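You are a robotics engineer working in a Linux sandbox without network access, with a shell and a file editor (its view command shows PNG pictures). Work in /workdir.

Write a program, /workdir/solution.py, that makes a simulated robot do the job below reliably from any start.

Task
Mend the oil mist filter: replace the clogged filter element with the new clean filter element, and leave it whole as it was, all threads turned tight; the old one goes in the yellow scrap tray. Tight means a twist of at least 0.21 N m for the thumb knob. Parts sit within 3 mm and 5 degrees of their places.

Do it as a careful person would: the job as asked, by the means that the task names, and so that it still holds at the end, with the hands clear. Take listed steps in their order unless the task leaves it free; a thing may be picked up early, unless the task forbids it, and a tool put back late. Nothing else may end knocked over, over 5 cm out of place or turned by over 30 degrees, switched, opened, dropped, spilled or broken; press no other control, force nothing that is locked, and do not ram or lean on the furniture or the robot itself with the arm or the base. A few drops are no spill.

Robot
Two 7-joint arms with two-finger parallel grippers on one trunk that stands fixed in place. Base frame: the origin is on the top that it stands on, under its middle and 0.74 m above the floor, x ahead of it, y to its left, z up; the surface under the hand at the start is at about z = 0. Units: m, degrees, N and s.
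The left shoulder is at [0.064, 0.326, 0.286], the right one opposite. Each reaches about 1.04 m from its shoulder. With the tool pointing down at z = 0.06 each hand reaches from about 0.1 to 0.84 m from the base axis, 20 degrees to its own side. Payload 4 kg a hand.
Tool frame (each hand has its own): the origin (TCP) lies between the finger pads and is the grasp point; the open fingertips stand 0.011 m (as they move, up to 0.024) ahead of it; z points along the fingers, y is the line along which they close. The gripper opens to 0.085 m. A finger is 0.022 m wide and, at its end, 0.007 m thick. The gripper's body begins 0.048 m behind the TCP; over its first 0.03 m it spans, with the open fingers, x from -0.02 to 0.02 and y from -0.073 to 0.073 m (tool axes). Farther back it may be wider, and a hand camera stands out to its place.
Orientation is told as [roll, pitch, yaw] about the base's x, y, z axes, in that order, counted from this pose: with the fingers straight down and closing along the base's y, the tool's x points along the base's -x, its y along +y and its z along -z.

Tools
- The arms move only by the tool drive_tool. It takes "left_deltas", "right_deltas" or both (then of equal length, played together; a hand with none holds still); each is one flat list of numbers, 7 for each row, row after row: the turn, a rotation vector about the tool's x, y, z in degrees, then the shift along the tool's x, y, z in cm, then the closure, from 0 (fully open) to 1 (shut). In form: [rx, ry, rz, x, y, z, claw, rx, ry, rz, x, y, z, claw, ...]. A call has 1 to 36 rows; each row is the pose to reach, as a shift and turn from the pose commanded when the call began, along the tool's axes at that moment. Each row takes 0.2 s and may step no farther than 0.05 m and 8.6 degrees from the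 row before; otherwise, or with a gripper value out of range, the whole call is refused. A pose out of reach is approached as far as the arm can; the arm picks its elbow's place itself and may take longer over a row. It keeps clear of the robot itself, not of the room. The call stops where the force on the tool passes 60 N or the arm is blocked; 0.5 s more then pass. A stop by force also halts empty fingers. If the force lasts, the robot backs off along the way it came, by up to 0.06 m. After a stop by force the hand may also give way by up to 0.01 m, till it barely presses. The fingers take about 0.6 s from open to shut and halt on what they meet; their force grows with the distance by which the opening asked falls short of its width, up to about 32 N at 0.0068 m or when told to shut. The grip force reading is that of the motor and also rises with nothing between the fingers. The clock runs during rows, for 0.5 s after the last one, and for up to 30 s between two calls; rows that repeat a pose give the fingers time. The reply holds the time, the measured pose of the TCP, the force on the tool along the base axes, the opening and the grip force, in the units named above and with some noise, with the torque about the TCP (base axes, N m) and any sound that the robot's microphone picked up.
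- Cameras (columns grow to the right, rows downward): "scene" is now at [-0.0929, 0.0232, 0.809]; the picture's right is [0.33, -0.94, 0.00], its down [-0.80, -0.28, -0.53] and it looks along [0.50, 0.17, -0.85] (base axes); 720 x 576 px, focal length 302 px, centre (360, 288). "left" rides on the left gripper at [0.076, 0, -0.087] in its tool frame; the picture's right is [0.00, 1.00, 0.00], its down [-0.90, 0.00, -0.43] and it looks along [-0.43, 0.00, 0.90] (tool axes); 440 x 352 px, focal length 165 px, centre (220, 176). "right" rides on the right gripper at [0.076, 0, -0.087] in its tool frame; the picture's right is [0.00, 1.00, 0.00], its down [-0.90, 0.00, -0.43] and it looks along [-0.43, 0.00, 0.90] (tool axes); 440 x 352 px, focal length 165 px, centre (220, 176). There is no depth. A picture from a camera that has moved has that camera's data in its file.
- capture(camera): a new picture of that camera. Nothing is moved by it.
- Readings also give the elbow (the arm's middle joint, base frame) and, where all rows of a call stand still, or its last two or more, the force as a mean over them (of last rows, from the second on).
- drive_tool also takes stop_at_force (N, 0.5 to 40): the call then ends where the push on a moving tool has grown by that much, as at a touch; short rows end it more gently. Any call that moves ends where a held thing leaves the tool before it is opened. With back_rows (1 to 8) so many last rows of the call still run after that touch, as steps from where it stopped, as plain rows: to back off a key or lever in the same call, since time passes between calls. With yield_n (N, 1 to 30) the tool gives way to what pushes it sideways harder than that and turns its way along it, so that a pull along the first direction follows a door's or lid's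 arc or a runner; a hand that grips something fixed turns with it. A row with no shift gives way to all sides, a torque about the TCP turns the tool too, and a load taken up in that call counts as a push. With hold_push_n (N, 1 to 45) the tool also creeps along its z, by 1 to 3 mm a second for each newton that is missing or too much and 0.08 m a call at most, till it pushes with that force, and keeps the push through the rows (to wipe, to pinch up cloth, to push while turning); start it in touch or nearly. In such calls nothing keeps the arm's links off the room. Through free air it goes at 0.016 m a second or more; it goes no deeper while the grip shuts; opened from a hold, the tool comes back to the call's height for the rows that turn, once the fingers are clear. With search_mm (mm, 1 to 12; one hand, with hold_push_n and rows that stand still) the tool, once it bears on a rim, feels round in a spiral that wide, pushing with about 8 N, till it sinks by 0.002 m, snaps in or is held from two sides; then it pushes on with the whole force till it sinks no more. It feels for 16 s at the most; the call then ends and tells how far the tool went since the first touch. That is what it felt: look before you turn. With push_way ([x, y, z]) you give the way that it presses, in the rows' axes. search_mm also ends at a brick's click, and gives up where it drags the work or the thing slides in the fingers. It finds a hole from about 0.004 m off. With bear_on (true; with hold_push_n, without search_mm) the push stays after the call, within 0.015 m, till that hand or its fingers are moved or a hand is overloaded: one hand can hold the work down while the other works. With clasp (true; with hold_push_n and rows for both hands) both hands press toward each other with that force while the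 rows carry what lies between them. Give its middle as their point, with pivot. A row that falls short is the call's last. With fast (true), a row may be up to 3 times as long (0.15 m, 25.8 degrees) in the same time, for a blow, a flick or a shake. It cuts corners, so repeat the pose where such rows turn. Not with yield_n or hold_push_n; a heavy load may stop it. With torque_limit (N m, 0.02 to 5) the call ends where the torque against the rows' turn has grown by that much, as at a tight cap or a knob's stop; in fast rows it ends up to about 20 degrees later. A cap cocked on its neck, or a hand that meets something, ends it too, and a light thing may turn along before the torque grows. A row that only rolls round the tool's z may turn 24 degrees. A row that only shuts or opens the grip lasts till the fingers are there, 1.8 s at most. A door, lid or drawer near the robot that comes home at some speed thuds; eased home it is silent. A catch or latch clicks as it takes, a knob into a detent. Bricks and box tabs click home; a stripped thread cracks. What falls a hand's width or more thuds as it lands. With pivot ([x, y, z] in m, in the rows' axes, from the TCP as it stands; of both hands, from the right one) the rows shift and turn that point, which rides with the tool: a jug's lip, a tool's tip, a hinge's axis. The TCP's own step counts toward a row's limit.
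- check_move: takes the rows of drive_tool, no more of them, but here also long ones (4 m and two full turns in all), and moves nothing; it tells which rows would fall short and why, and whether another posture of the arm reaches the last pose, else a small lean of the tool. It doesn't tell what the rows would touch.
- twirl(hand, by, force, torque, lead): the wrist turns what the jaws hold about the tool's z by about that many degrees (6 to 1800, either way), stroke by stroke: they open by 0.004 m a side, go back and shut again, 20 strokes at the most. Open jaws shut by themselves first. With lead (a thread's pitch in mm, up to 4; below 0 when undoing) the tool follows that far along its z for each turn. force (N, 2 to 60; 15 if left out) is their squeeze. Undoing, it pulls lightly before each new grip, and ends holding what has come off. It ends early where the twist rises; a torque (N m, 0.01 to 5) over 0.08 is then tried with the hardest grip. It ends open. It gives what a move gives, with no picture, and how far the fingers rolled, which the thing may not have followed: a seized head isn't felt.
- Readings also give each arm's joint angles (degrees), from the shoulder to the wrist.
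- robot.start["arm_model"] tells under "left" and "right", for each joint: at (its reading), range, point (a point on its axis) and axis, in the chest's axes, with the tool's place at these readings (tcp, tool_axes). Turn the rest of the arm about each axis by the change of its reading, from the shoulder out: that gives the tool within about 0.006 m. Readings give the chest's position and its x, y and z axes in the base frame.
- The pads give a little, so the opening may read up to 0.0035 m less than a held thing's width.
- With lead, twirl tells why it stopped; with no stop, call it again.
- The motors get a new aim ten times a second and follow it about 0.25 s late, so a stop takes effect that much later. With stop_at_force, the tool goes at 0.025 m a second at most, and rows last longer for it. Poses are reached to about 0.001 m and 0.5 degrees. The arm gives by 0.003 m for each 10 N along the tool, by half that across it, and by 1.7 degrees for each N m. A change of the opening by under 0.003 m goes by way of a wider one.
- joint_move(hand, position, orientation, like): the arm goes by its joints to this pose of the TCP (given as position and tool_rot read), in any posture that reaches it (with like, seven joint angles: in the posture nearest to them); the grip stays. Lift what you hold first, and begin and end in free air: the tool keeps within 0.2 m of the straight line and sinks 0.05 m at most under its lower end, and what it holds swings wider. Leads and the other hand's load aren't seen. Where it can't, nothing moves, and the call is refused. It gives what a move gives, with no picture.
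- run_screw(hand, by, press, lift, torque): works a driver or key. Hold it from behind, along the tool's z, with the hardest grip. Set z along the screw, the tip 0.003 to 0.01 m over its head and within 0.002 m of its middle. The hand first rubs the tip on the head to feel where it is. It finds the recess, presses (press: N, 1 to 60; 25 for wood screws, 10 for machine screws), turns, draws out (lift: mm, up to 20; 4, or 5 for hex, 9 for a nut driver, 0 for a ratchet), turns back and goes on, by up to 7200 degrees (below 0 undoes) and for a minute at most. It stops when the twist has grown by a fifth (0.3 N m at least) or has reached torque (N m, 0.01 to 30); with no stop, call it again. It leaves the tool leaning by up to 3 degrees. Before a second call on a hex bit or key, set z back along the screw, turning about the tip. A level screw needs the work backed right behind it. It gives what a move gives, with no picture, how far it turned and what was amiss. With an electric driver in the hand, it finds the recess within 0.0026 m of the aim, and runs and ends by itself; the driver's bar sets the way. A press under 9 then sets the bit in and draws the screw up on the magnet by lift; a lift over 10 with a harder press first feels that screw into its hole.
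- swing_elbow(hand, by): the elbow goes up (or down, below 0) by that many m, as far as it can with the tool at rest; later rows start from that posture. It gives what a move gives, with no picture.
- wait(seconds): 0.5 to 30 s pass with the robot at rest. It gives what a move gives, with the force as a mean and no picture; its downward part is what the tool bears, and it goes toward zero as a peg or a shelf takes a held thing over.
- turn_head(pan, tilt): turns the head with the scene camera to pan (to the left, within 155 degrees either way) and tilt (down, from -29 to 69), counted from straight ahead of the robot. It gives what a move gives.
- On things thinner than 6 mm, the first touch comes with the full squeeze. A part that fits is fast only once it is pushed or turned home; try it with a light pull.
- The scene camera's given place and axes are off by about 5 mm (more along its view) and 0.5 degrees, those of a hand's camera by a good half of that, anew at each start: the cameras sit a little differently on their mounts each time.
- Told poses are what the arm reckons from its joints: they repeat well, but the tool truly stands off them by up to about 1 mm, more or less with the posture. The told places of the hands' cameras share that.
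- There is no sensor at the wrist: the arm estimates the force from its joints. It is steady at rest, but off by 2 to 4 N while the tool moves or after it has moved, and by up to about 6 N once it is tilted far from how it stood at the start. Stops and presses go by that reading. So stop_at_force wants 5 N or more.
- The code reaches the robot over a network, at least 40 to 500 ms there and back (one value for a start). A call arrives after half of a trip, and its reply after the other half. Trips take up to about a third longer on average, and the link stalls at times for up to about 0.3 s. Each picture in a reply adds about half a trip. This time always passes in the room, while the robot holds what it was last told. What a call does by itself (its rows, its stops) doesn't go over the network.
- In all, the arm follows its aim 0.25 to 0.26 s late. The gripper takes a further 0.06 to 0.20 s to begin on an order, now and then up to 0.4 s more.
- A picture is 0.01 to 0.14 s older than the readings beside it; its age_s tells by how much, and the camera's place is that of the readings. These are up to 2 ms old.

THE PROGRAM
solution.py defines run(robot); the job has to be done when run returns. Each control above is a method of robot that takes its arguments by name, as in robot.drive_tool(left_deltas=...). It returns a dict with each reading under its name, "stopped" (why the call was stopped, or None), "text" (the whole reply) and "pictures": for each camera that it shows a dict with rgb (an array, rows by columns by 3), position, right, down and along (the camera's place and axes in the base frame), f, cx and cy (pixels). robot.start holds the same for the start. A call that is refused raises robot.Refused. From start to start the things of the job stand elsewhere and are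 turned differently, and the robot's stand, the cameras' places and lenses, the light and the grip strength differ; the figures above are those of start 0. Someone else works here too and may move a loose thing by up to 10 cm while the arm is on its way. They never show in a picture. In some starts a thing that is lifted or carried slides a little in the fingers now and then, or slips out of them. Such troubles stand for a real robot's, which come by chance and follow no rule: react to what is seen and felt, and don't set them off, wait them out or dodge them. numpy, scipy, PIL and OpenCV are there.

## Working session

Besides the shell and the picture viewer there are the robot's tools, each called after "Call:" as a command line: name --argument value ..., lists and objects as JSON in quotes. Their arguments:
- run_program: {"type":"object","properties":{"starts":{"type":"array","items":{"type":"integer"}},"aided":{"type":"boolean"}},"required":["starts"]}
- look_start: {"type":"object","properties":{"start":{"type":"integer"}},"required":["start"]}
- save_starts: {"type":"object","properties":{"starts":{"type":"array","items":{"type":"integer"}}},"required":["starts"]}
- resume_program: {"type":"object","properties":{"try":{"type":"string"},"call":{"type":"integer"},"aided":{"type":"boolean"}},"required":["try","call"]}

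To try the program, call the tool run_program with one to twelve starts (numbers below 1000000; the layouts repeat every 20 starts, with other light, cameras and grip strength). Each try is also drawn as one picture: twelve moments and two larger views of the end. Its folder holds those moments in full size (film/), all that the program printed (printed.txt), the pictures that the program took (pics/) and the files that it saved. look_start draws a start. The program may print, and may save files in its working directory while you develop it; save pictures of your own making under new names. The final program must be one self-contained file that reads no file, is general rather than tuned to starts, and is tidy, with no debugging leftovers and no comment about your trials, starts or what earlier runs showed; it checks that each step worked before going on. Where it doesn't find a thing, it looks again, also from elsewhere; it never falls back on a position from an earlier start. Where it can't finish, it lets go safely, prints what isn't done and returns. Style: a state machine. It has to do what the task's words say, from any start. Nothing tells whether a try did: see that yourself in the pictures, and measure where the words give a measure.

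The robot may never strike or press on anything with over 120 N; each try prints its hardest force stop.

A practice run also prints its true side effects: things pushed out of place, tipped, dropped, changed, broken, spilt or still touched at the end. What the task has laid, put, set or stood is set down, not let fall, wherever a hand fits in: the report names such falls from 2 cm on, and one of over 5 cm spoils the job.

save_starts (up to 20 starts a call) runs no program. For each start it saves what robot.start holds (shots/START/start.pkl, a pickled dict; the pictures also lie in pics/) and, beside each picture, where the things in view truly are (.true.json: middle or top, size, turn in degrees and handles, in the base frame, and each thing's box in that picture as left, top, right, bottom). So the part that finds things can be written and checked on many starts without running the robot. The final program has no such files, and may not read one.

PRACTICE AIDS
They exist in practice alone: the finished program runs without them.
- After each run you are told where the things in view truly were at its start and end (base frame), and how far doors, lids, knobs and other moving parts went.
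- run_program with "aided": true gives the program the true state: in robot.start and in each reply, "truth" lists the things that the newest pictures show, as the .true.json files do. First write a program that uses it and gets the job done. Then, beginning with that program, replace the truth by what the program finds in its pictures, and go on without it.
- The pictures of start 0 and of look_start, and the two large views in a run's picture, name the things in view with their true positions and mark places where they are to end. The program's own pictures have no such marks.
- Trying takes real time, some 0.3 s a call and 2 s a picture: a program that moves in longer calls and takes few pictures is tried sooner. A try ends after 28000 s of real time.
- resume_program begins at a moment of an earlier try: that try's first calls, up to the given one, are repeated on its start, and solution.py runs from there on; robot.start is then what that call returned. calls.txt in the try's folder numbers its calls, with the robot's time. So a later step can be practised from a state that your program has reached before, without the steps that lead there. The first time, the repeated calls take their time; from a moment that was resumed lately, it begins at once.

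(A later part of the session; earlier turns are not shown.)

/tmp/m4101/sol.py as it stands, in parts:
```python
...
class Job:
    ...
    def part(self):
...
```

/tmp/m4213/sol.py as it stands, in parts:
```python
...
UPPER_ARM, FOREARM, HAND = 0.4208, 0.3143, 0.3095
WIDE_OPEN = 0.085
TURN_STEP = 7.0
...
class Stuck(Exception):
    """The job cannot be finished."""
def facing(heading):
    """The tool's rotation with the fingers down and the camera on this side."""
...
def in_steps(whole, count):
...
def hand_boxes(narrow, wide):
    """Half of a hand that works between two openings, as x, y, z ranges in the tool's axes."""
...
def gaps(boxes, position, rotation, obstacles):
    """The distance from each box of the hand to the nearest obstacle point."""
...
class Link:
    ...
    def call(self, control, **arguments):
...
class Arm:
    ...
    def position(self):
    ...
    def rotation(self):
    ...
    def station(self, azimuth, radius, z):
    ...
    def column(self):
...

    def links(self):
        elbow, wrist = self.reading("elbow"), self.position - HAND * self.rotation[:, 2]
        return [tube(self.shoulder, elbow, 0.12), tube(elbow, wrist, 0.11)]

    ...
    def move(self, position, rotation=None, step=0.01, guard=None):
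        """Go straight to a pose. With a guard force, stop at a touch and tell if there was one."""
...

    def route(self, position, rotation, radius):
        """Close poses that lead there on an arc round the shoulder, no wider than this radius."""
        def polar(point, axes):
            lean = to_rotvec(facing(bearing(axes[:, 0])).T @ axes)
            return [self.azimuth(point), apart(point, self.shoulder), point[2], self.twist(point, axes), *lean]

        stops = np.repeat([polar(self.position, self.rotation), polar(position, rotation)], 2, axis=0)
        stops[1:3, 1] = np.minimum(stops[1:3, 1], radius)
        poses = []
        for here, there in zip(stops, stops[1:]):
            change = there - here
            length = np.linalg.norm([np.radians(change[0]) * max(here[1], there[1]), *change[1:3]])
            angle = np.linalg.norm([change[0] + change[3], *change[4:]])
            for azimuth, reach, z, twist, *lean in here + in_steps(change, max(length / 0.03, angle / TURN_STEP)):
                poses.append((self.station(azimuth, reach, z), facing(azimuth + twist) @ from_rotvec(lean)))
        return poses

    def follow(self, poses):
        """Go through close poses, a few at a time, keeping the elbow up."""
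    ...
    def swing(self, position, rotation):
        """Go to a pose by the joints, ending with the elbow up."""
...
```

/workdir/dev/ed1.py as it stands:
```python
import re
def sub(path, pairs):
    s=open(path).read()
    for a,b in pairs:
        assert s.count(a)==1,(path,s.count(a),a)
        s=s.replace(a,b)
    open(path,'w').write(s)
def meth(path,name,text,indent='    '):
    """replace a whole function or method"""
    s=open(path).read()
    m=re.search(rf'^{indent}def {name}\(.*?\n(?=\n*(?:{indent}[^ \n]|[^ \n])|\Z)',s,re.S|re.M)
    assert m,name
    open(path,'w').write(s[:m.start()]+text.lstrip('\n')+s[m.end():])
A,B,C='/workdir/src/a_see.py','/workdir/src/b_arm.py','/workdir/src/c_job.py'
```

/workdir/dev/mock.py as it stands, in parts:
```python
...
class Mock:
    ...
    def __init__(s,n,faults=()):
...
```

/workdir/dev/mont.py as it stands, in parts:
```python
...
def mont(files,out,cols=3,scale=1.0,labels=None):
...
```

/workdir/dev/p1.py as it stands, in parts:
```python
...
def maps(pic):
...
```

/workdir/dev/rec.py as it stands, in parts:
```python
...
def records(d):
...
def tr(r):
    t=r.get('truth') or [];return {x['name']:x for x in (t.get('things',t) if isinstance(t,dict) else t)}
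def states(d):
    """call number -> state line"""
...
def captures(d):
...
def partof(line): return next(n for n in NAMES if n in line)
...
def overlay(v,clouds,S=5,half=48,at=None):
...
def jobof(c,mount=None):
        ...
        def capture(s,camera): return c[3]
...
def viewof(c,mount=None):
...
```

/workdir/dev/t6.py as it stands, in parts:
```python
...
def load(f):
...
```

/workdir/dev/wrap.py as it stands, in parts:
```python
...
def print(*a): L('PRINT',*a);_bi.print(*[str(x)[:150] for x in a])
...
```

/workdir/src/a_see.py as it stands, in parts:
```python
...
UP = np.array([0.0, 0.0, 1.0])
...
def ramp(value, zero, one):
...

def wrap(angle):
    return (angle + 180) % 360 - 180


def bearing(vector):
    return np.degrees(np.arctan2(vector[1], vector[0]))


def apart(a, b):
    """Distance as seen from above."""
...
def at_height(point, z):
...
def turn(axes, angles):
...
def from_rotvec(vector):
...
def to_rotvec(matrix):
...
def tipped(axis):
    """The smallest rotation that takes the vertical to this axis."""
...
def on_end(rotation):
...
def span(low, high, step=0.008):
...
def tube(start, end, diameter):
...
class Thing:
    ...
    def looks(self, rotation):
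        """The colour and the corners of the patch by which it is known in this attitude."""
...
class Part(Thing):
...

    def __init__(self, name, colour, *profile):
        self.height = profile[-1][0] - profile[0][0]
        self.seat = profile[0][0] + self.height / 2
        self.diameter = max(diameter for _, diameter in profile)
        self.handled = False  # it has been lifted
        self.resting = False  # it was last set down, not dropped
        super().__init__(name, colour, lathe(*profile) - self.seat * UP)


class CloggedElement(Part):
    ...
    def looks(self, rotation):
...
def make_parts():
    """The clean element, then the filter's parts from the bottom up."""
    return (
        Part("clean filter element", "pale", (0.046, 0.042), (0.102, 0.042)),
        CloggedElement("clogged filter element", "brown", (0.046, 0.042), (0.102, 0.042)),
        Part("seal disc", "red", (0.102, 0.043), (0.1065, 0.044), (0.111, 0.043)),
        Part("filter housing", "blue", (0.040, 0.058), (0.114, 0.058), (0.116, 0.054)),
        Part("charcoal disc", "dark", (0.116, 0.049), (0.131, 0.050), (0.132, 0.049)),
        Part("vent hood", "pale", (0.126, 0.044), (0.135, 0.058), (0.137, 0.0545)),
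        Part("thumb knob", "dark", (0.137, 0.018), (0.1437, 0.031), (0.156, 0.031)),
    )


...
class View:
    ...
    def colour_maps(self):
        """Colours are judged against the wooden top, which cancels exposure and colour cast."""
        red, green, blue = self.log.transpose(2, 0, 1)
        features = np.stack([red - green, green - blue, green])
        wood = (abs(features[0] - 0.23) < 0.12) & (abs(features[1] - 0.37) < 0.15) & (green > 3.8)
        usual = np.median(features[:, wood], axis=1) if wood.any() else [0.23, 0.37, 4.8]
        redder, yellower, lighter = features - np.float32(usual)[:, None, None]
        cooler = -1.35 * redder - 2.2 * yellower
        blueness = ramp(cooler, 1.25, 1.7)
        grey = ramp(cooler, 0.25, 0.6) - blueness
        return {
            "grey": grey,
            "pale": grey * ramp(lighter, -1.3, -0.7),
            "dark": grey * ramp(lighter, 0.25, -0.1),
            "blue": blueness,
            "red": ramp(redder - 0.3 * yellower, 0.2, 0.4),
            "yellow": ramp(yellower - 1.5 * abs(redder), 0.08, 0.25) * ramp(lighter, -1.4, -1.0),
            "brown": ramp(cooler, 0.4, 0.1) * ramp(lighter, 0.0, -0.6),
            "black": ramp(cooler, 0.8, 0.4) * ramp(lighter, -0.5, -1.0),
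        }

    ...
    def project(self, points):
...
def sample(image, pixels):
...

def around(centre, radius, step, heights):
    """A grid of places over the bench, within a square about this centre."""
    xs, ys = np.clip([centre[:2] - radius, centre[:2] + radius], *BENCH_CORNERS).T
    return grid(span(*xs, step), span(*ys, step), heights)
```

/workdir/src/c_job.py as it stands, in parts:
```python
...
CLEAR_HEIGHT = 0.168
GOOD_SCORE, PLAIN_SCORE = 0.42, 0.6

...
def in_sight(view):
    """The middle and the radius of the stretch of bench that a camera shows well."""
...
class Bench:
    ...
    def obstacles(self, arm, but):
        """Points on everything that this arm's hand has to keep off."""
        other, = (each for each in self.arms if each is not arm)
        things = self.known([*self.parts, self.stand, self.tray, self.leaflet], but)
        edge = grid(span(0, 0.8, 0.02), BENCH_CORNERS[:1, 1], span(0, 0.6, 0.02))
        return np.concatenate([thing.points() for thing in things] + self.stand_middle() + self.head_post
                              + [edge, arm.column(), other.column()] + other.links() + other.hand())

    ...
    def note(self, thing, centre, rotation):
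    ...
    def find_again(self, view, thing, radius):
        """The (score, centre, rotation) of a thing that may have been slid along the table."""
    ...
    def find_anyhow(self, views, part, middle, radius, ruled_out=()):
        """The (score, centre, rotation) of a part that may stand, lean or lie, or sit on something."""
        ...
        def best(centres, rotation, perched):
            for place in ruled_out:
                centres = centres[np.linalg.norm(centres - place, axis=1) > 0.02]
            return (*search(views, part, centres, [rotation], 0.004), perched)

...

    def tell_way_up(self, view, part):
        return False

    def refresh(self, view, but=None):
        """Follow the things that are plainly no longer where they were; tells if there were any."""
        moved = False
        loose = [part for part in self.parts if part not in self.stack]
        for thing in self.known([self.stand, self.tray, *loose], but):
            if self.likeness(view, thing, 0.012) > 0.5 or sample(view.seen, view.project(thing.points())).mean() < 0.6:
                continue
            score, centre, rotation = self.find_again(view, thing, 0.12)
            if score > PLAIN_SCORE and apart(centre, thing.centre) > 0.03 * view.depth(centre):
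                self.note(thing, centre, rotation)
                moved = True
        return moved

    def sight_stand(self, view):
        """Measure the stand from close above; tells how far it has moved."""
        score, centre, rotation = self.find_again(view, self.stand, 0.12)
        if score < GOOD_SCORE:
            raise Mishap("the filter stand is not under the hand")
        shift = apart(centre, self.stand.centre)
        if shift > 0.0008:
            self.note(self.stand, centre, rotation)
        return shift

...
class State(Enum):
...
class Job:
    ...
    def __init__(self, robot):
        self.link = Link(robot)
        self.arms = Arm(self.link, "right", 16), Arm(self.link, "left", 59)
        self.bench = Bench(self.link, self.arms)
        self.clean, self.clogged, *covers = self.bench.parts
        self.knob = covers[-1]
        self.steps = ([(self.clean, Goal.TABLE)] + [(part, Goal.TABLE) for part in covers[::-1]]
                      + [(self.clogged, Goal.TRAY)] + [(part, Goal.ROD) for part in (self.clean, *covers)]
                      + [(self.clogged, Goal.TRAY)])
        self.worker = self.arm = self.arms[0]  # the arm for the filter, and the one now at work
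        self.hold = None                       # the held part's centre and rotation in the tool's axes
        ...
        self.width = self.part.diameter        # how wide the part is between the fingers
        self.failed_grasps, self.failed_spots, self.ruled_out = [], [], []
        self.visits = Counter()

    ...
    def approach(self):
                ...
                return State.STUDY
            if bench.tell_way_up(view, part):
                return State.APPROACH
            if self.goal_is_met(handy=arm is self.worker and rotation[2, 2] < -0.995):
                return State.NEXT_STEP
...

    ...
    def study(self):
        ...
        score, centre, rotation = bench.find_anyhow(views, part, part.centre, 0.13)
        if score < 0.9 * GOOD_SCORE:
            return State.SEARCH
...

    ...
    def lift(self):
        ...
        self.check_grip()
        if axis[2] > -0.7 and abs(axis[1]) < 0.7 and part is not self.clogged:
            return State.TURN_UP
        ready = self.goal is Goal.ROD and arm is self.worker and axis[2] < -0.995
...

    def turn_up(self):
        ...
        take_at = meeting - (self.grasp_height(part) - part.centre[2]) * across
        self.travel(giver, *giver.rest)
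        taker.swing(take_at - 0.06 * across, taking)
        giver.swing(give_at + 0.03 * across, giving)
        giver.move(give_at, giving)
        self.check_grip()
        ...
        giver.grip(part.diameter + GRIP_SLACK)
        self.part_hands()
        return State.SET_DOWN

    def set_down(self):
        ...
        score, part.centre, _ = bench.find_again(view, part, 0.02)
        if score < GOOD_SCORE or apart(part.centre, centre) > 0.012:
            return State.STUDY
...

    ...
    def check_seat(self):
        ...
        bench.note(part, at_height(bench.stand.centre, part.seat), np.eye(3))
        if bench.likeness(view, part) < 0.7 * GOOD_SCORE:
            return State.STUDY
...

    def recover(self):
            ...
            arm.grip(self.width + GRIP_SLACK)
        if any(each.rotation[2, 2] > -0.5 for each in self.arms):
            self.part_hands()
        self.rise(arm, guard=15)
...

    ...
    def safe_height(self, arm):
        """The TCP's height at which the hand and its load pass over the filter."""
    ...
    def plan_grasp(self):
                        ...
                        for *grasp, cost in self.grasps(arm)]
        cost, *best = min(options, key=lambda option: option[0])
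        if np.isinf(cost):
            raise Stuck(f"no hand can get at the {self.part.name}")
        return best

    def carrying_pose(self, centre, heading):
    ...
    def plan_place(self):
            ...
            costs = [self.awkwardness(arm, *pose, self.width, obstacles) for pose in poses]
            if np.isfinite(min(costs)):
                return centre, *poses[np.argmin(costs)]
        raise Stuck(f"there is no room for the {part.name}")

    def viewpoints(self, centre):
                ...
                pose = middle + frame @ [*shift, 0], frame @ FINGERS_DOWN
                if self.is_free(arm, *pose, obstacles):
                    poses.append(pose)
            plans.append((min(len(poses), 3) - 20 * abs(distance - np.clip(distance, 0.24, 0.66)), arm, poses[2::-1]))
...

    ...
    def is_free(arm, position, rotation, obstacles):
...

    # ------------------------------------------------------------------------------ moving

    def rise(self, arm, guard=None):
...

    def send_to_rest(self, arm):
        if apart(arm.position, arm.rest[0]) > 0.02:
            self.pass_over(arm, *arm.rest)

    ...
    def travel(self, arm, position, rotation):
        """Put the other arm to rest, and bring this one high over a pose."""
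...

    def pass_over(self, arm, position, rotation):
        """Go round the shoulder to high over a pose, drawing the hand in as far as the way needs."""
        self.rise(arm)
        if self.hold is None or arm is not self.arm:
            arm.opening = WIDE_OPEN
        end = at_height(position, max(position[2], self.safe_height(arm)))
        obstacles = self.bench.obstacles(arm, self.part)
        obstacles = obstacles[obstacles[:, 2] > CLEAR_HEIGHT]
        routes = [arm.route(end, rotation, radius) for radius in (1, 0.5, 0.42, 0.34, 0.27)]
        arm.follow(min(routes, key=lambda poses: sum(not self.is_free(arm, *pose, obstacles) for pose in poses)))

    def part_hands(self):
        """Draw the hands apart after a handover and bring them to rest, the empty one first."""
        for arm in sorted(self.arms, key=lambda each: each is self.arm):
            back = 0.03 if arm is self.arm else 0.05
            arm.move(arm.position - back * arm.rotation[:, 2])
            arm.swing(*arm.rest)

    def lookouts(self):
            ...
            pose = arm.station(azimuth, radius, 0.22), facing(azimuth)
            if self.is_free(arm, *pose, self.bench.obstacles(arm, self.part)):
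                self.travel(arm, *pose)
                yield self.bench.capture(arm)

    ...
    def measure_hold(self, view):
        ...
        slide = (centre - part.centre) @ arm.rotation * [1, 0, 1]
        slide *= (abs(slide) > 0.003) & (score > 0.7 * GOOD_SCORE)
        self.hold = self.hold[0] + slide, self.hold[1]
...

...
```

```bash
cd /workdir; export OMP_NUM_THREADS=1; cat > dev/t13.py <<'EOF'
from rec import *
for d in sorted(glob.glob(sys.argv[1])):
    st,R=records(d);S=states(d);E=[];F=[]
    for n,(name,k,r) in enumerate(R,1):
        if isinstance(r,str) or n<5 or 'right_elbow' not in r: continue
        for s in('left','right'):
            E.append((round(r[s+'_elbow'][2],2),n,s[0],S[n].split()[1]));F.append((round(np.linalg.norm(r[s+'_ft_force'])),n,s[0],S[n].split()[1]))
    print(d[5:],'elbow',min(E),'force',*sorted(F)[-2:])
EOF
python -W ignore dev/t13.py 'runs/011_start*'
cat > dev/t14.py <<'EOF'
from rec import *
# usage: glob part tiltlo tilthi max
ims=[];labs=[];P={p.name:p for p in make_parts()};name=next(n for n in P if sys.argv[2] in n);part=P[name]
for d in sorted(glob.glob(sys.argv[1])):
    sel=[c for c in captures(d) if c[1]!='scene' and name in c[2] and name in c[4] and c[3][c[1]+'_gripper_force']<10 and c[4][name]['centre'][2]<.06]
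    for c in sel[::max(1,len(sel)//int(sys.argv[3]))][:int(sys.argv[3])]:
        x=c[4][name];v=viewof(c);C=part.corners+x['centre'];half=int(np.ptp(v.project(C),axis=0).max()*.7)+2
        ims.append(overlay(v,[],80/half,half,v.project(C).mean(0)));labs.append(f"{d[14:]}:{c[0]} t{x['tilt']}")
pickle.dump((ims,labs),open('/tmp/'+sys.argv[2]+'.pkl','wb'))
EOF
for p in knob hood housing; do python -W ignore dev/t14.py 'runs/011_start1[357]' $p 3; done; python - <<'EOF'
import pickle,sys;sys.path.insert(0,'dev')
from mont import mont
I=[];L=[]
for p in('knob','hood','housing'):
    a,b=pickle.load(open(f'/tmp/{p}.pkl','rb'));I+=a;L+=b
mont(I,'v/a.png',7,labels=L)
EOF
```

```text
011_start10 elbow (0.5, 13, 'r', 'CALIBRATE') force (8, 314, 'r', 'TIGHTEN') (10, 90, 'r', 'UNSCREW')
011_start11 elbow (0.49, 166, 'r', 'SET_DOWN') force (12, 84, 'r', 'UNSCREW') (12, 90, 'r', 'UNSCREW')
011_start12 elbow (0.5, 117, 'r', 'SET_DOWN') force (13, 338, 'r', 'MOUNT') (13, 364, 'r', 'MOUNT')
011_start13 elbow (0.47, 170, 'r', 'GRASP') force (8, 289, 'r', 'TIGHTEN') (10, 69, 'r', 'UNSCREW')
011_start14 elbow (0.47, 67, 'r', 'UNSCREW') force (9, 106, 'r', 'UNSCREW') (10, 100, 'r', 'UNSCREW')
011_start15 elbow (0.48, 279, 'r', 'LIFT') force (11, 69, 'r', 'UNSCREW') (12, 63, 'r', 'UNSCREW')
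011_start16 elbow (0.5, 126, 'r', 'SET_DOWN') force (10, 92, 'r', 'UNSCREW') (10, 98, 'r', 'UNSCREW')
011_start17 elbow (0.51, 294, 'l', 'SET_DOWN') force (11, 83, 'r', 'UNSCREW') (12, 89, 'r', 'UNSCREW')
011_start4 elbow (0.46, 240, 'l', 'SET_DOWN') force (49, 633, 'l', 'RECOVER') (50, 633, 'r', 'RECOVER')
011_start6 elbow (0.48, 64, 'r', 'UNSCREW') force (8, 89, 'r', 'UNSCREW') (12, 83, 'r', 'UNSCREW')
011_start7 elbow (0.52, 60, 'r', 'UNSCREW') force (10, 312, 'r', 'TIGHTEN') (11, 84, 'r', 'UNSCREW')
011_start8 elbow (0.49, 131, 'r', 'SET_DOWN') force (10, 82, 'r', 'UNSCREW') (11, 88, 'r', 'UNSCREW')
```

View /workdir/v/a.png

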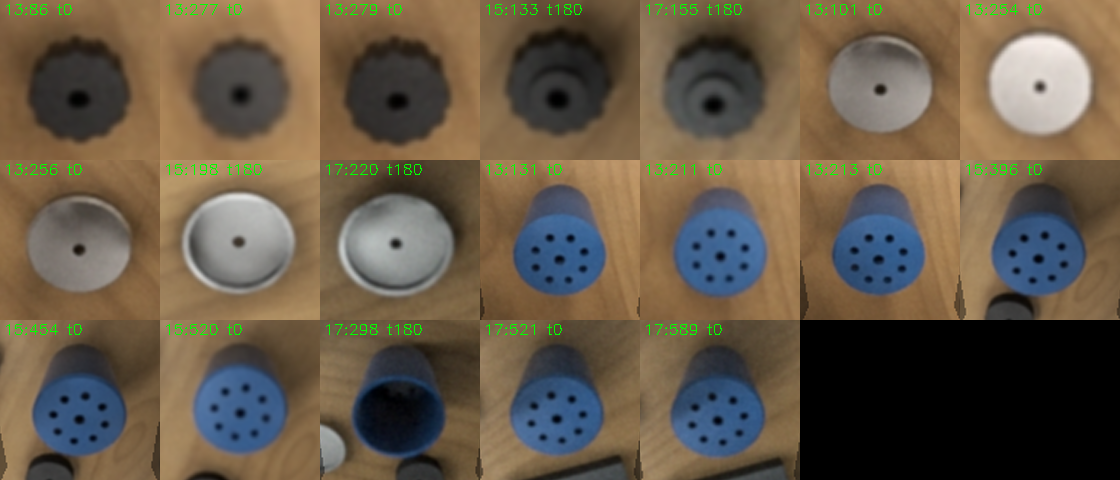

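```bash
cd /workdir; export OMP_NUM_THREADS=1; cat > dev/t15.py <<'EOF'
from rec import *
out=[]
for d in sorted(glob.glob(sys.argv[1])):
    for c in captures(d):
        n,cam,s,rd,T=c
        if cam=='scene' or not any(k in s for k in('knob','hood','housing')) or partof(s) not in T or rd[cam+'_gripper_force']>10: continue
        x=T[partof(s)]
        if x['centre'][2]>.06 or 3<x['tilt']<177 or apart(np.array(x['centre']),np.array(rd[cam+'_position']))>.015: continue
        j=jobof(c);part=next(p for p in j.bench.parts if p.name==partof(s));j.bench.stack=[]
        for p in j.bench.parts: p.centre=None
        part.centre=np.array(x['centre']);v=j.bench.capture(j.arms[cam=='left'])
        sc,cc,_=j.bench.find_again(v,part,.02)
        a=np.radians(np.arange(0,360,10)+bearing(v.position-cc));r=np.arange(0,.032,.0005)
        P=cc+part.height/2*UP+np.c_[np.cos(a),np.sin(a),0*a][:,None]*r[:,None]
        out.append((d[5:],n,cam,part.name,x['tilt']>90,rd[cam+'_position'][2]<.15,sc,(cc-x['centre'])[:2]*1e3,sample(v.log,v.project(P))))
pickle.dump(out,open(sys.argv[2],'wb'))
EOF
python -W ignore dev/t15.py 'runs/010_*' /tmp/p10.pkl & python -W ignore dev/t15.py 'runs/011_*' /tmp/p11.pkl; wait
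cat > /tmp/a.py <<'EOF'
import pickle,numpy as np
np.set_printoptions(precision=2,suppress=True,linewidth=200)
D=pickle.load(open('/tmp/p10.pkl','rb'))+pickle.load(open('/tmp/p11.pkl','rb'))
for name,lo,hi in(('thumb knob',11,26),('vent hood',42,58),('filter housing',46,58)):
  for close in(0,1):
    for up in(0,1):
        S=[d for d in D if d[3]==name and d[4]==up and d[5]==close]
        if not S: continue
        r=[]
        for d in S:
            b=d[8][:,lo:hi,2];rise=(b-np.minimum.accumulate(b,1)).max(1)
            val=(np.minimum(np.maximum.accumulate(b,1),np.maximum.accumulate(b[:,::-1],1)[:,::-1])-b).max(1)
            r.append([d[6],np.median(rise),np.median(rise[9:28]),np.percentile(val,80),np.median(np.r_[val[:4],val[-3:]]),np.median(d[8][:,12:44,2])-np.median(d[8][:,62,1])])
        print(name,'close',close,'upturned',up,len(S),np.min(r,0),np.max(r,0))
EOF
python /tmp/a.py
```

```text
thumb knob close 0 upturned 0 20 [ 0.87  0.02  0.02  0.    0.   -0.68] [ 0.98  0.05  0.04  0.01  0.02 -0.41]
thumb knob close 0 upturned 1 1 [ 0.83  0.11  0.1   0.05  0.05 -0.83] [ 0.83  0.11  0.1   0.05  0.05 -0.83]
thumb knob close 1 upturned 0 38 [ 0.59  0.01  0.01  0.    0.   -0.96] [ 0.89  0.04  0.04  0.04  0.03 -0.47]
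thumb knob close 1 upturned 1 3 [ 0.46  0.27  0.19  0.19  0.25 -1.12] [ 0.65  0.33  0.28  0.34  0.37 -0.45]
vent hood close 0 upturned 0 25 [0.81 0.   0.   0.   0.   0.25] [0.97 0.01 0.01 0.   0.   0.81]
vent hood close 1 upturned 0 41 [ 0.65  0.    0.    0.    0.   -0.04] [0.99 0.05 0.02 0.14 0.38 0.77]
vent hood close 1 upturned 1 2 [0.53 0.14 0.51 0.3  0.   0.36] [0.61 0.28 0.56 0.4  0.   0.56]
filter housing close 0 upturned 0 47 [0.58 0.   0.   0.   0.   0.06] [0.84 0.   0.   0.   0.   0.57]
filter housing close 0 upturned 1 4 [ 0.54  0.55  0.65  0.    0.   -0.92] [ 0.6   0.67  0.75  0.    0.   -0.78]
filter housing close 1 upturned 0 95 [ 0.42  0.    0.    0.    0.   -0.31] [0.85 0.03 0.05 0.04 0.01 0.4 ]
filter housing close 1 upturned 1 8 [ 0.53  0.69  0.51  0.    0.   -1.07] [ 0.65  0.88  0.7   0.    0.   -0.84]
```

```bash
cd /workdir; export OMP_NUM_THREADS=1; grep -A40 "FAULT.*clogged" runs/011_start6/log.txt | grep -E "capture|==" | cut -c1-170 | head -14;  grep -E "== STUDY clogged" runs/011_start6/log.txt | cut -c38-100; python -W ignore dev/t9.py 'runs/011_start[46]' '(STUDY|SEARCH) clogged' 0,1,2,5
```

```text
== RECOVER clogged filter element TRAY [0.3427 0.251  0.074 ] [0. 0. 1.] stand [0.3427 0.251  0.    ] hold [-0.0006 -0.      0.0262] rt 934
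== STUDY clogged filter element TRAY [0.2963 0.1561 0.028 ] [0. 0. 1.] stand [0.3427 0.251  0.    ] hold None rt 936
334   capture right
336   capture right
338   capture right
== SEARCH clogged filter element TRAY [0.2963 0.1561 0.028 ] [0. 0. 1.] stand [0.3427 0.251  0.    ] hold None rt 946
342   capture scene
== STUDY clogged filter element TRAY [0.2355 0.0904 0.0449] [0. 0. 1.] stand [0.3427 0.251  0.    ] hold None rt 955
344   capture right
346   capture right
348   capture right
== SEARCH clogged filter element TRAY [0.2355 0.0904 0.0449] [0. 0. 1.] stand [0.3427 0.251  0.    ] hold None rt 965
352   capture scene
== STUDY clogged filter element TRAY [0.2393 0.107  0.0294] [0. 0. 1.] stand [0.3427 0.251  0.    ] hold None rt 974
[0.2963 0.1561 0.028 ] [0. 0. 1.] stand [0.3427 0.251  0.    ] 
[0.2355 0.0904 0.0449] [0. 0. 1.] stand [0.3427 0.251  0.    ] 
[0.2393 0.107  0.0294] [0. 0. 1.] stand [0.3427 0.251  0.    ] 
[0.216  0.1235 0.0496] [ 0.5864 -0.0151  0.8099] stand [0.3427 
[0.2499 0.0845 0.035 ] [-0.3088  0.2482  0.9182] stand [0.3427 
[0.2641 0.05   0.0391] [0.0529 0.3061 0.9505] stand [0.3427 0.2
[0.3156 0.0565 0.0425] [-0.3349 -0.075   0.9393] stand [0.3427 
[0.237  0.1111 0.051 ] [-0.2509 -0.2895  0.9237] stand [0.3427 
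[0.224  0.1285 0.033 ] [ 0.5484 -0.0956  0.8308] stand [0.3427 
[0.3017 0.0671 0.0292] [0. 0. 1.] stand [0.3427 0.251  0.    ] 
[0.3101 0.0476 0.0507] [ 0.1395 -0.1388  0.9804] stand [0.3427 
[ 0.3678 -0.0262  0.0337] [0.3259 0.4487 0.8322] stand [0.3427 Traceback (most recent call last):
  File "/workdir/dev/t9.py", line 12, in <module>
    mont(ims[:24],'v/a.png',8,labels=labs)
    ~~~~^^^^^^^^^^^^^^^^^^^^^^^^^^^^^^^^^^
  File "/workdir/dev/mont.py", line 5, in mont
    h=max(i.shape[0] for i in ims);w=max(i.shape[1] for i in ims)
ValueError: max() iterable argument is empty
```

View /workdir/v/a.png

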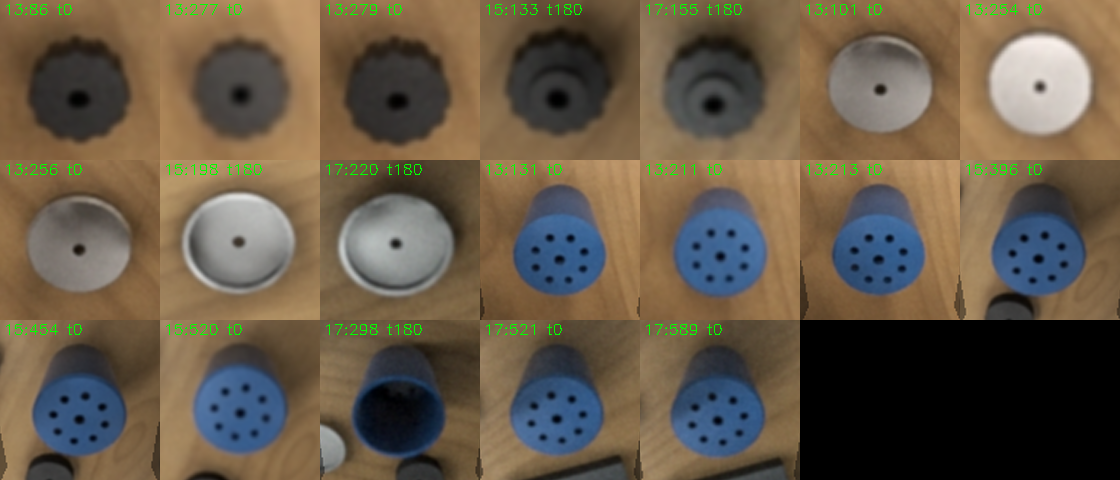

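```bash
cd /workdir; export OMP_NUM_THREADS=1; cat > dev/pic.py <<'EOF'
from rec import *
# usage: run:call[:map] ...
ims=[];labs=[]
for a in sys.argv[2:]:
    d,n,*m=a.split(':');c=next(c for c in captures('runs/'+d) if c[0]>=int(n));v=viewof(c)
    im=np.dstack([v.maps[m[0]]*255]*3) if m else np.asarray(c[3]['pictures'][c[1]]['rgb'])[:,:,::-1]
    ims.append(np.ascontiguousarray(im).astype(np.uint8));labs.append(f'{d}:{c[0]}')
mont(ims,'v/a.png',int(sys.argv[1]),labels=labs)
EOF
for s in 4 15 17; do grep -A22 "FAULT.*clogged" runs/011_start$s/log.txt | grep -E "capture|== APP" | cut -c1-130 | head -4; done; python -W ignore dev/pic.py 2 011_start6:342 011_start6:342:black 011_start6:334 011_start6:338
```

```text
452   capture right
454   capture right
456   capture right
== APPROACH clogged filter element TRAY [0.2111 0.2404 0.028 ] [0. 0. 1.] stand [0.3056 0.1158 0.    ] hold None rt 1243
339   capture right true [0.283, -0.047, 0.032] [0.004, 0.06] tilt 0 yaw -148.0 stand [0.227, 0.169] -109.0
343   capture right true [0.283, -0.047, 0.032] [0.004, 0.06] tilt 0 yaw -148.0 stand [0.227, 0.169] -109.0
```

View /workdir/v/a.png

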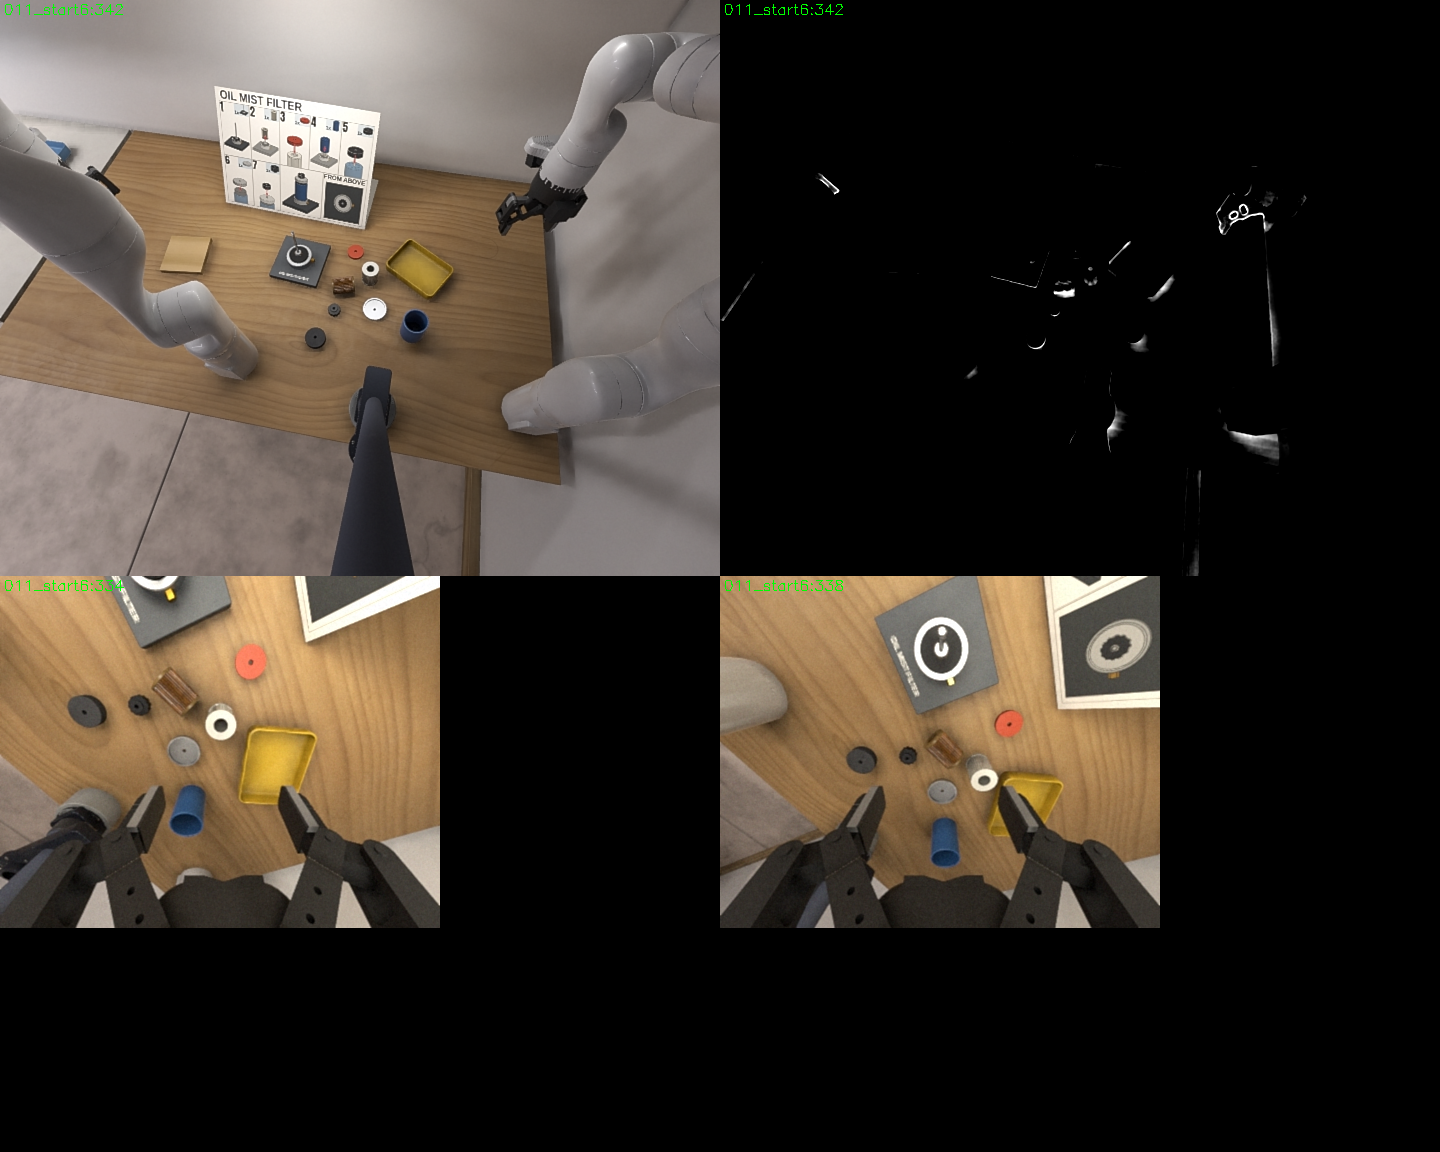

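```bash
cd /workdir; export OMP_NUM_THREADS=1; cat > /tmp/a.py <<'EOF'
import sys;sys.path.insert(0,'/workdir/dev')
from rec import *
cs=[c for c in captures('runs/011_start6') if c[0]>=334][:7];ims=[]
part=make_parts()[1];at=np.array([.255,.105,.021])
for c in cs:
    v=viewof(c);C=part.corners+at;half=int(np.ptp(v.project(C),axis=0).max()*1.0)+2;S=90/half;p=v.project(C).mean(0)
    col=[overlay(v,[],S,half,p)]
    g=v.log[...,1];m=cv2.morphologyEx(g,cv2.MORPH_OPEN,cv2.getStructuringElement(cv2.MORPH_ELLIPSE,(7,7)))
    bg=np.log(cv2.medianBlur(v.rgb[...,1].astype(np.uint8),121)+6.)
    r,g,b=v.log.transpose(2,0,1);red=r-g-np.median(r-g);yel=g-b-np.median(g-b)
    for M in (v.maps['brown'],ramp(m-bg,0,-.8),ramp(red,-.1,.3),ramp(yel,-.3,.3)):
        v.rgb=np.dstack([M*255]*3);col.append(overlay(v,[],S,half,p))
    ims.append(np.vstack(col))
mont(ims,'v/a.png',7)
EOF
python -W ignore /tmp/a.py
```

```text
(no output)
```

View /workdir/v/a.png

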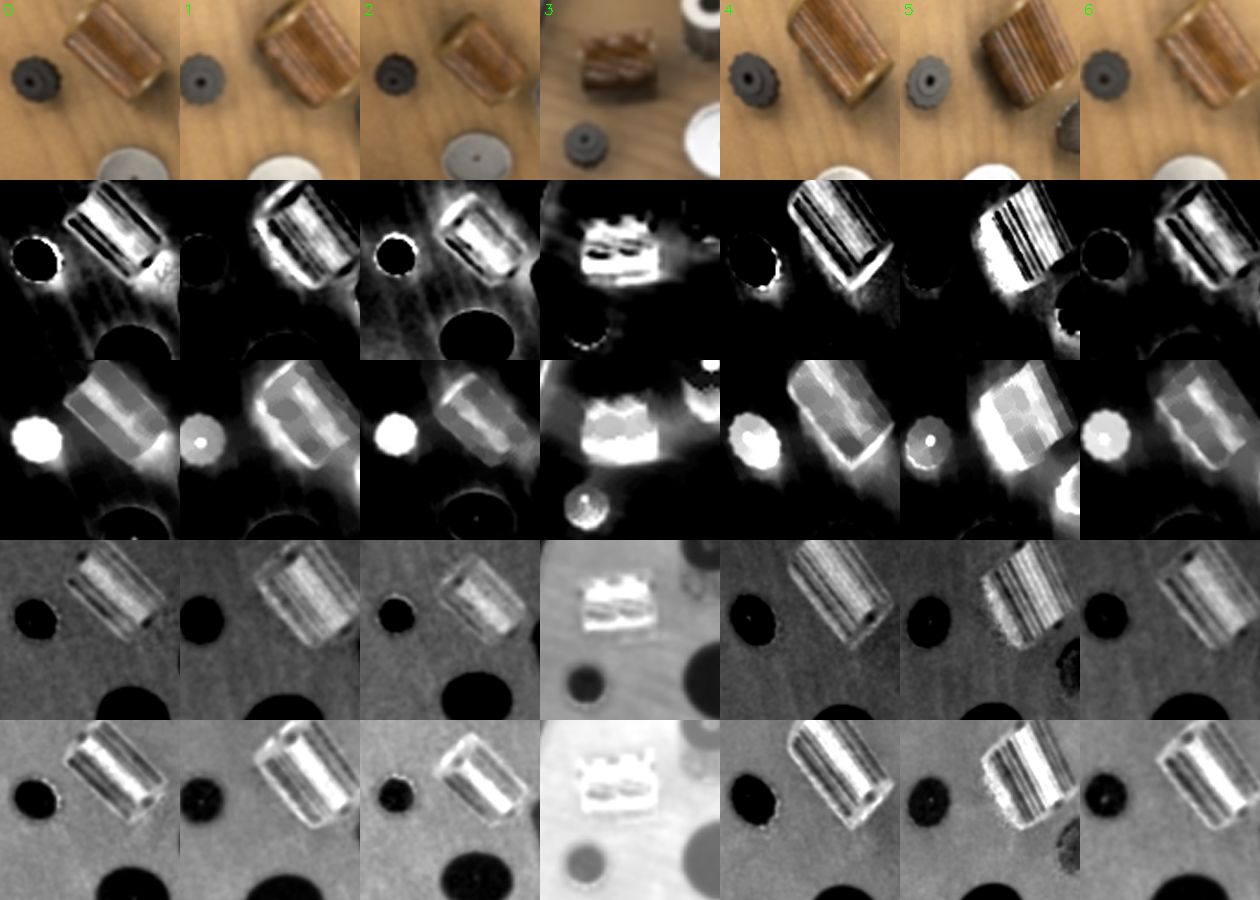

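```bash
cd /workdir; export OMP_NUM_THREADS=1; cat > /tmp/e.py <<'EOF'
import sys;sys.path.insert(0,'/workdir/dev')
from ed1 import *
sub(A,[('''        return {
            "grey": grey,''','''        yellow = ramp(yellower - 1.5 * abs(redder), 0.08, 0.25) * ramp(lighter, -1.4, -1.0)
        surround = np.log(cv2.medianBlur(np.uint8(self.rgb[..., 1]), 151) + np.float32(6))
        pleats = ramp(redder, 0.015, 0.06) * ramp(green - surround, -0.05, -0.3) * (1 - yellow)
        return {
            "grey": grey,'''),
('''"yellow": ramp(yellower - 1.5 * abs(redder), 0.08, 0.25) * ramp(lighter, -1.4, -1.0),''','"yellow": yellow,'),
('"brown": ramp(cooler, 0.4, 0.1) * ramp(lighter, 0.0, -0.6),','"brown": cv2.morphologyEx(pleats, cv2.MORPH_CLOSE, cv2.getStructuringElement(cv2.MORPH_ELLIPSE, (11, 11))),'),
('''    def __init__(self, name, colour, *profile):
''','''    def __init__(self, name, colour, *profile, ledge=None):
        self.ledge = ledge    # between these radii it has a step on its underside only
'''),
('''        self.resting = False  # it was last set down, not dropped
''','''        self.resting = False  # it was last set down, not dropped
        self.strayed = False  # it has had to be looked for, so it may be either way up
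        self.upturned = False
'''),
('(0.116, 0.054))','(0.116, 0.054), ledge=(0.023, 0.0285))'),
('(0.137, 0.0545))','(0.137, 0.0545), ledge=(0.021, 0.0285))'),
('(0.156, 0.031))','(0.156, 0.031), ledge=(0.0055, 0.0125))'),
('''def around(''','''def shows_underside(view, part):
    """Whether the part's upper face brightens outward over its ledge, on the side far from the camera."""
    angles = np.radians(bearing(part.centre - view.position) + np.arange(-90, 91, 10))
    spokes = np.c_[np.cos(angles), np.sin(angles), 0 * angles][:, None] * span(*part.ledge, 0.0005)[:, None]
    face = (spokes + part.height / 2 * UP) @ tipped(part.rotation[:, 2]).T + part.centre
    blue = sample(view.log, view.project(face))[..., 2]
    return np.median((blue - np.minimum.accumulate(blue, axis=1)).max(axis=1)) > 0.11


def around('''),
])
meth(B,'twist','''
    def polar(self, position, rotation):
        """A pose as azimuth, radius and height about the shoulder, the hand's twist, and its lean."""
        azimuth = self.azimuth(position)
        local = turn("z", -azimuth) @ rotation
        lean = tipped(-local[:, 2])
        twist = bearing(lean.T @ local[:, 0])
        return np.array([azimuth, apart(position, self.shoulder), position[2], twist, *to_rotvec(lean)])

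    def twist(self, position, rotation):
        """How far the hand's camera side is turned from pointing away from the shoulder."""
        return self.polar(position, rotation)[3]
''')
meth(B,'route','''
    def route(self, position, rotation, radius):
        """Close poses that lead there on an arc round the shoulder, no wider than this radius."""
        stops = np.repeat([self.polar(self.position, self.rotation), self.polar(position, rotation)], 2, axis=0)
        stops[1:3, 1] = np.minimum(stops[1:3, 1], radius)
        poses = []
        for here, there in zip(stops, stops[1:]):
            change = there - here
            length = np.linalg.norm([np.radians(change[0]) * max(here[1], there[1]), *change[1:3]])
            angle = np.linalg.norm([abs(change[0]) + abs(change[3]), *change[4:]])
            for azimuth, reach, z, twist, *lean in here + in_steps(change, max(length / 0.03, angle / TURN_STEP)):
                poses.append((self.station(azimuth, reach, z), turn("z", azimuth) @ from_rotvec(lean) @ facing(twist)))
        return poses
''')
sub(B,[('''    def links(self):''','''    def resting_room(self):
        """Points round the room that the arm takes up while it rests."""
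        hand, elbow = self.rest[0], self.shoulder + UPPER_ARM * UP
        return [tube(self.shoulder, elbow, 0.14), tube(elbow, hand + HAND * UP, 0.14),
                tube(hand - 0.04 * UP, hand + HAND * UP, 0.2)]

    def links(self):''')])
s=open(A).read();i=s.index('def wrap(');j=s.index('def bearing(');open(A,'w').write(s[:i]+s[j:])
s=open(C).read();i=s.index('    def tell_way_up');j=s.index('    def refresh');open(C,'w').write(s[:i]+s[j:])
sub(C,[('other.column()] + other.links() + other.hand())','other.column()] + other.resting_room())'),
('''            if bench.tell_way_up(view, part):
                return State.APPROACH
''','''            if close and part.strayed and part.ledge:
                part.upturned = on_end(part.rotation) and shows_underside(view, part)
'''),
('        bench.tell_way_up(view, part)\n',''),
('''            if score < GOOD_SCORE:
                return State.SEARCH if''','''            if score < FAIR_SCORE:
                return State.SEARCH if'''),
('if score < GOOD_SCORE or apart(part.centre','if score < FAIR_SCORE or apart(part.centre'),
('GOOD_SCORE, PLAIN_SCORE = 0.42, 0.6','FAIR_SCORE, GOOD_SCORE, PLAIN_SCORE = 0.3, 0.42, 0.6'),
('score > 0.7 * GOOD_SCORE','score > FAIR_SCORE'),('part) < 0.7 * GOOD_SCORE','part) < FAIR_SCORE'),
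('score < 0.9 * GOOD_SCORE','score < FAIR_SCORE'),
('''        self.ruled_out = []
        axis''','''        self.ruled_out, part.strayed = [], True
        axis'''),
('''        if axis[2] > -0.7 and abs(axis[1]) < 0.7 and part is not self.clogged:
''','''        if part.upturned or abs(axis[0]) > 0.7 and part is not self.clogged:
'''),
('np.linalg.norm(centres - place, axis=1) > 0.02','apart(centres, place) > 0.03'),
('''        self.travel(giver, *giver.rest)
        taker.swing(take_at - 0.06 * across, taking)
        giver.swing(give_at + 0.03 * across, giving)
''','''        self.travel(giver, *giver.rest)
        self.pass_over(taker, take_at - 0.06 * across, taking)
        self.pass_over(giver, give_at + 0.03 * across, giving)
'''),
('''        if any(each.rotation[2, 2] > -0.5 for each in self.arms):
''','''        if apart(*(each.position for each in self.arms)) < 0.17:
'''),
('''        cost, *best = min(options, key=lambda option: option[0])
        if np.isinf(cost):
            raise Stuck(f"no hand can get at the {self.part.name}")
        return best
''','''        for cost, arm, position, rotation, width in sorted(options, key=lambda option: option[0]):
            if np.isfinite(cost) and self.has_way(arm, position, rotation):
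                return arm, position, rotation, width
        raise Stuck(f"no hand can get at the {self.part.name}")
'''),
('''            if np.isfinite(min(costs)):
''','''            if np.isfinite(min(costs)) and self.has_way(arm, *poses[np.argmin(costs)]):
'''),
('''                if self.is_free(arm, *pose, obstacles):
''','''                if self.is_free(arm, *pose, obstacles) and self.has_way(arm, *pose):
'''),
('''            if self.is_free(arm, *pose, self.bench.obstacles(arm, self.part)):
''','''            if self.is_free(arm, *pose, self.bench.obstacles(arm, self.part)) and self.has_way(arm, *pose):
'''),
('''    # ------------------------------------------------------------------------------ moving
''','''    def ways(self, arm, position, rotation):
        """Routes to high over a pose, the widest first, each with the hand's room along it."""
        end = at_height(position, max(position[2], self.safe_height(arm)))
        obstacles = self.bench.obstacles(arm, self.part)
        obstacles = obstacles[obstacles[:, 2] > CLEAR_HEIGHT]
        boxes = hand_boxes(WIDE_OPEN, WIDE_OPEN)
        for radius in (1, 0.5, 0.42, 0.34, 0.27):
            poses = arm.route(end, rotation, radius)
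            yield poses, np.array([gaps(boxes, *pose, obstacles).min() for pose in poses])

    def has_way(self, arm, position, rotation):
        return any(np.all(room > 0.002) for _, room in self.ways(arm, position, rotation))

    # ------------------------------------------------------------------------------ moving
'''),
])
meth(C,'pass_over','''
    def pass_over(self, arm, position, rotation):
        """Go round the shoulder to high over a pose, drawing the hand in as far as the way needs."""
        self.rise(arm)
        if self.hold is None or arm is not self.arm:
            arm.opening = WIDE_OPEN
        poses, _ = min(self.ways(arm, position, rotation), key=lambda way: round((ramp(way[1], 0.03, 0) ** 2).sum(), 1))
        arm.follow(poses)
''')
meth(C,'part_hands','''
    def part_hands(self):
        """Draw the idle hand back from a handover and bring it to rest."""
        idle, = (arm for arm in self.arms if arm is not self.arm)
        idle.move(idle.position - 0.05 * idle.rotation[:, 2])
        self.send_to_rest(idle)
''')
EOF
python /tmp/e.py; cat > dev/t16.py <<'EOF'
from rec import *
cs=[c for c in captures('runs/011_start6') if c[0]>=334][:15];ims=[];labs=[]
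for k in range(0,12,4):
    j=jobof(cs[k]);b=j.bench;b.stack=[];b.note(b.stand,np.array([.343,.25,0]),turn('z',-95));part=j.clogged;part.handled=True
    for p in b.parts: p.centre=None
    part.centre=np.array([.29,.15,.028])
    for V in([viewof(c) for c in cs[k:k+3]],[viewof(cs[k+3])]):
        t=time.time();s,c,R=b.find_anyhow(V,part,*((part.centre,.13) if len(V)>1 else in_sight(V[0])));print(round(s,2),c*1e3,R[:,2]*100,round(time.time()-t,1))
        for v in V:
            col,P=part.looks(R);v.rgb=np.dstack([v.maps[col]*255]*3);ims.append(overlay(v,[P@R.T+c],2.5,36))
mont(ims,'v/a.png',6)
EOF
python -W ignore dev/t16.py & timeout 300 python -W ignore dev/mock.py 1; wait
```

```text
0.59 [283.3 117.3  16.9] [-25.8  96.2   9.2] 4.1
0.67 [235.5  90.4  44.9] [  0.   0. 100.] 3.2
0.51 [283.6 119.1  14.4] [-25.9  96.6  -2.5] 5.5
0.69 [242.7  92.1  29.2] [  0.   0. 100.] 2.2
0.58 [284.  116.3  13.7] [-26.8  95.  -16.2] 3.3
0.68 [235.4  90.4  44.8] [  0.   0. 100.] 1.5
   !! unreachable right [ 0.391 -0.121  0.256] 81
   !! unreachable right [ 0.391 -0.112  0.256] 86
   !! unreachable right [ 0.391 -0.104  0.257] 91
   !! unreachable right [0.38  0.039 0.247] 86
   !! unreachable right [0.38  0.04  0.246] 80
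The filter is whole and tight, with the clean element in it and the old one in the tray.
1 () OK 366 calls 2 jm 21 s survey calibrate search study agl turn_up set_down | approach unscrew lift set_down | agl set_down | agl set_down | agl set_down | agl set_down | agl set_down | agl mount check_seat | agl mount check_seat | agl mount check_seat | agl mount check_seat | agl mount check_seat | agl mount tighten check_seat | approach | finish
```

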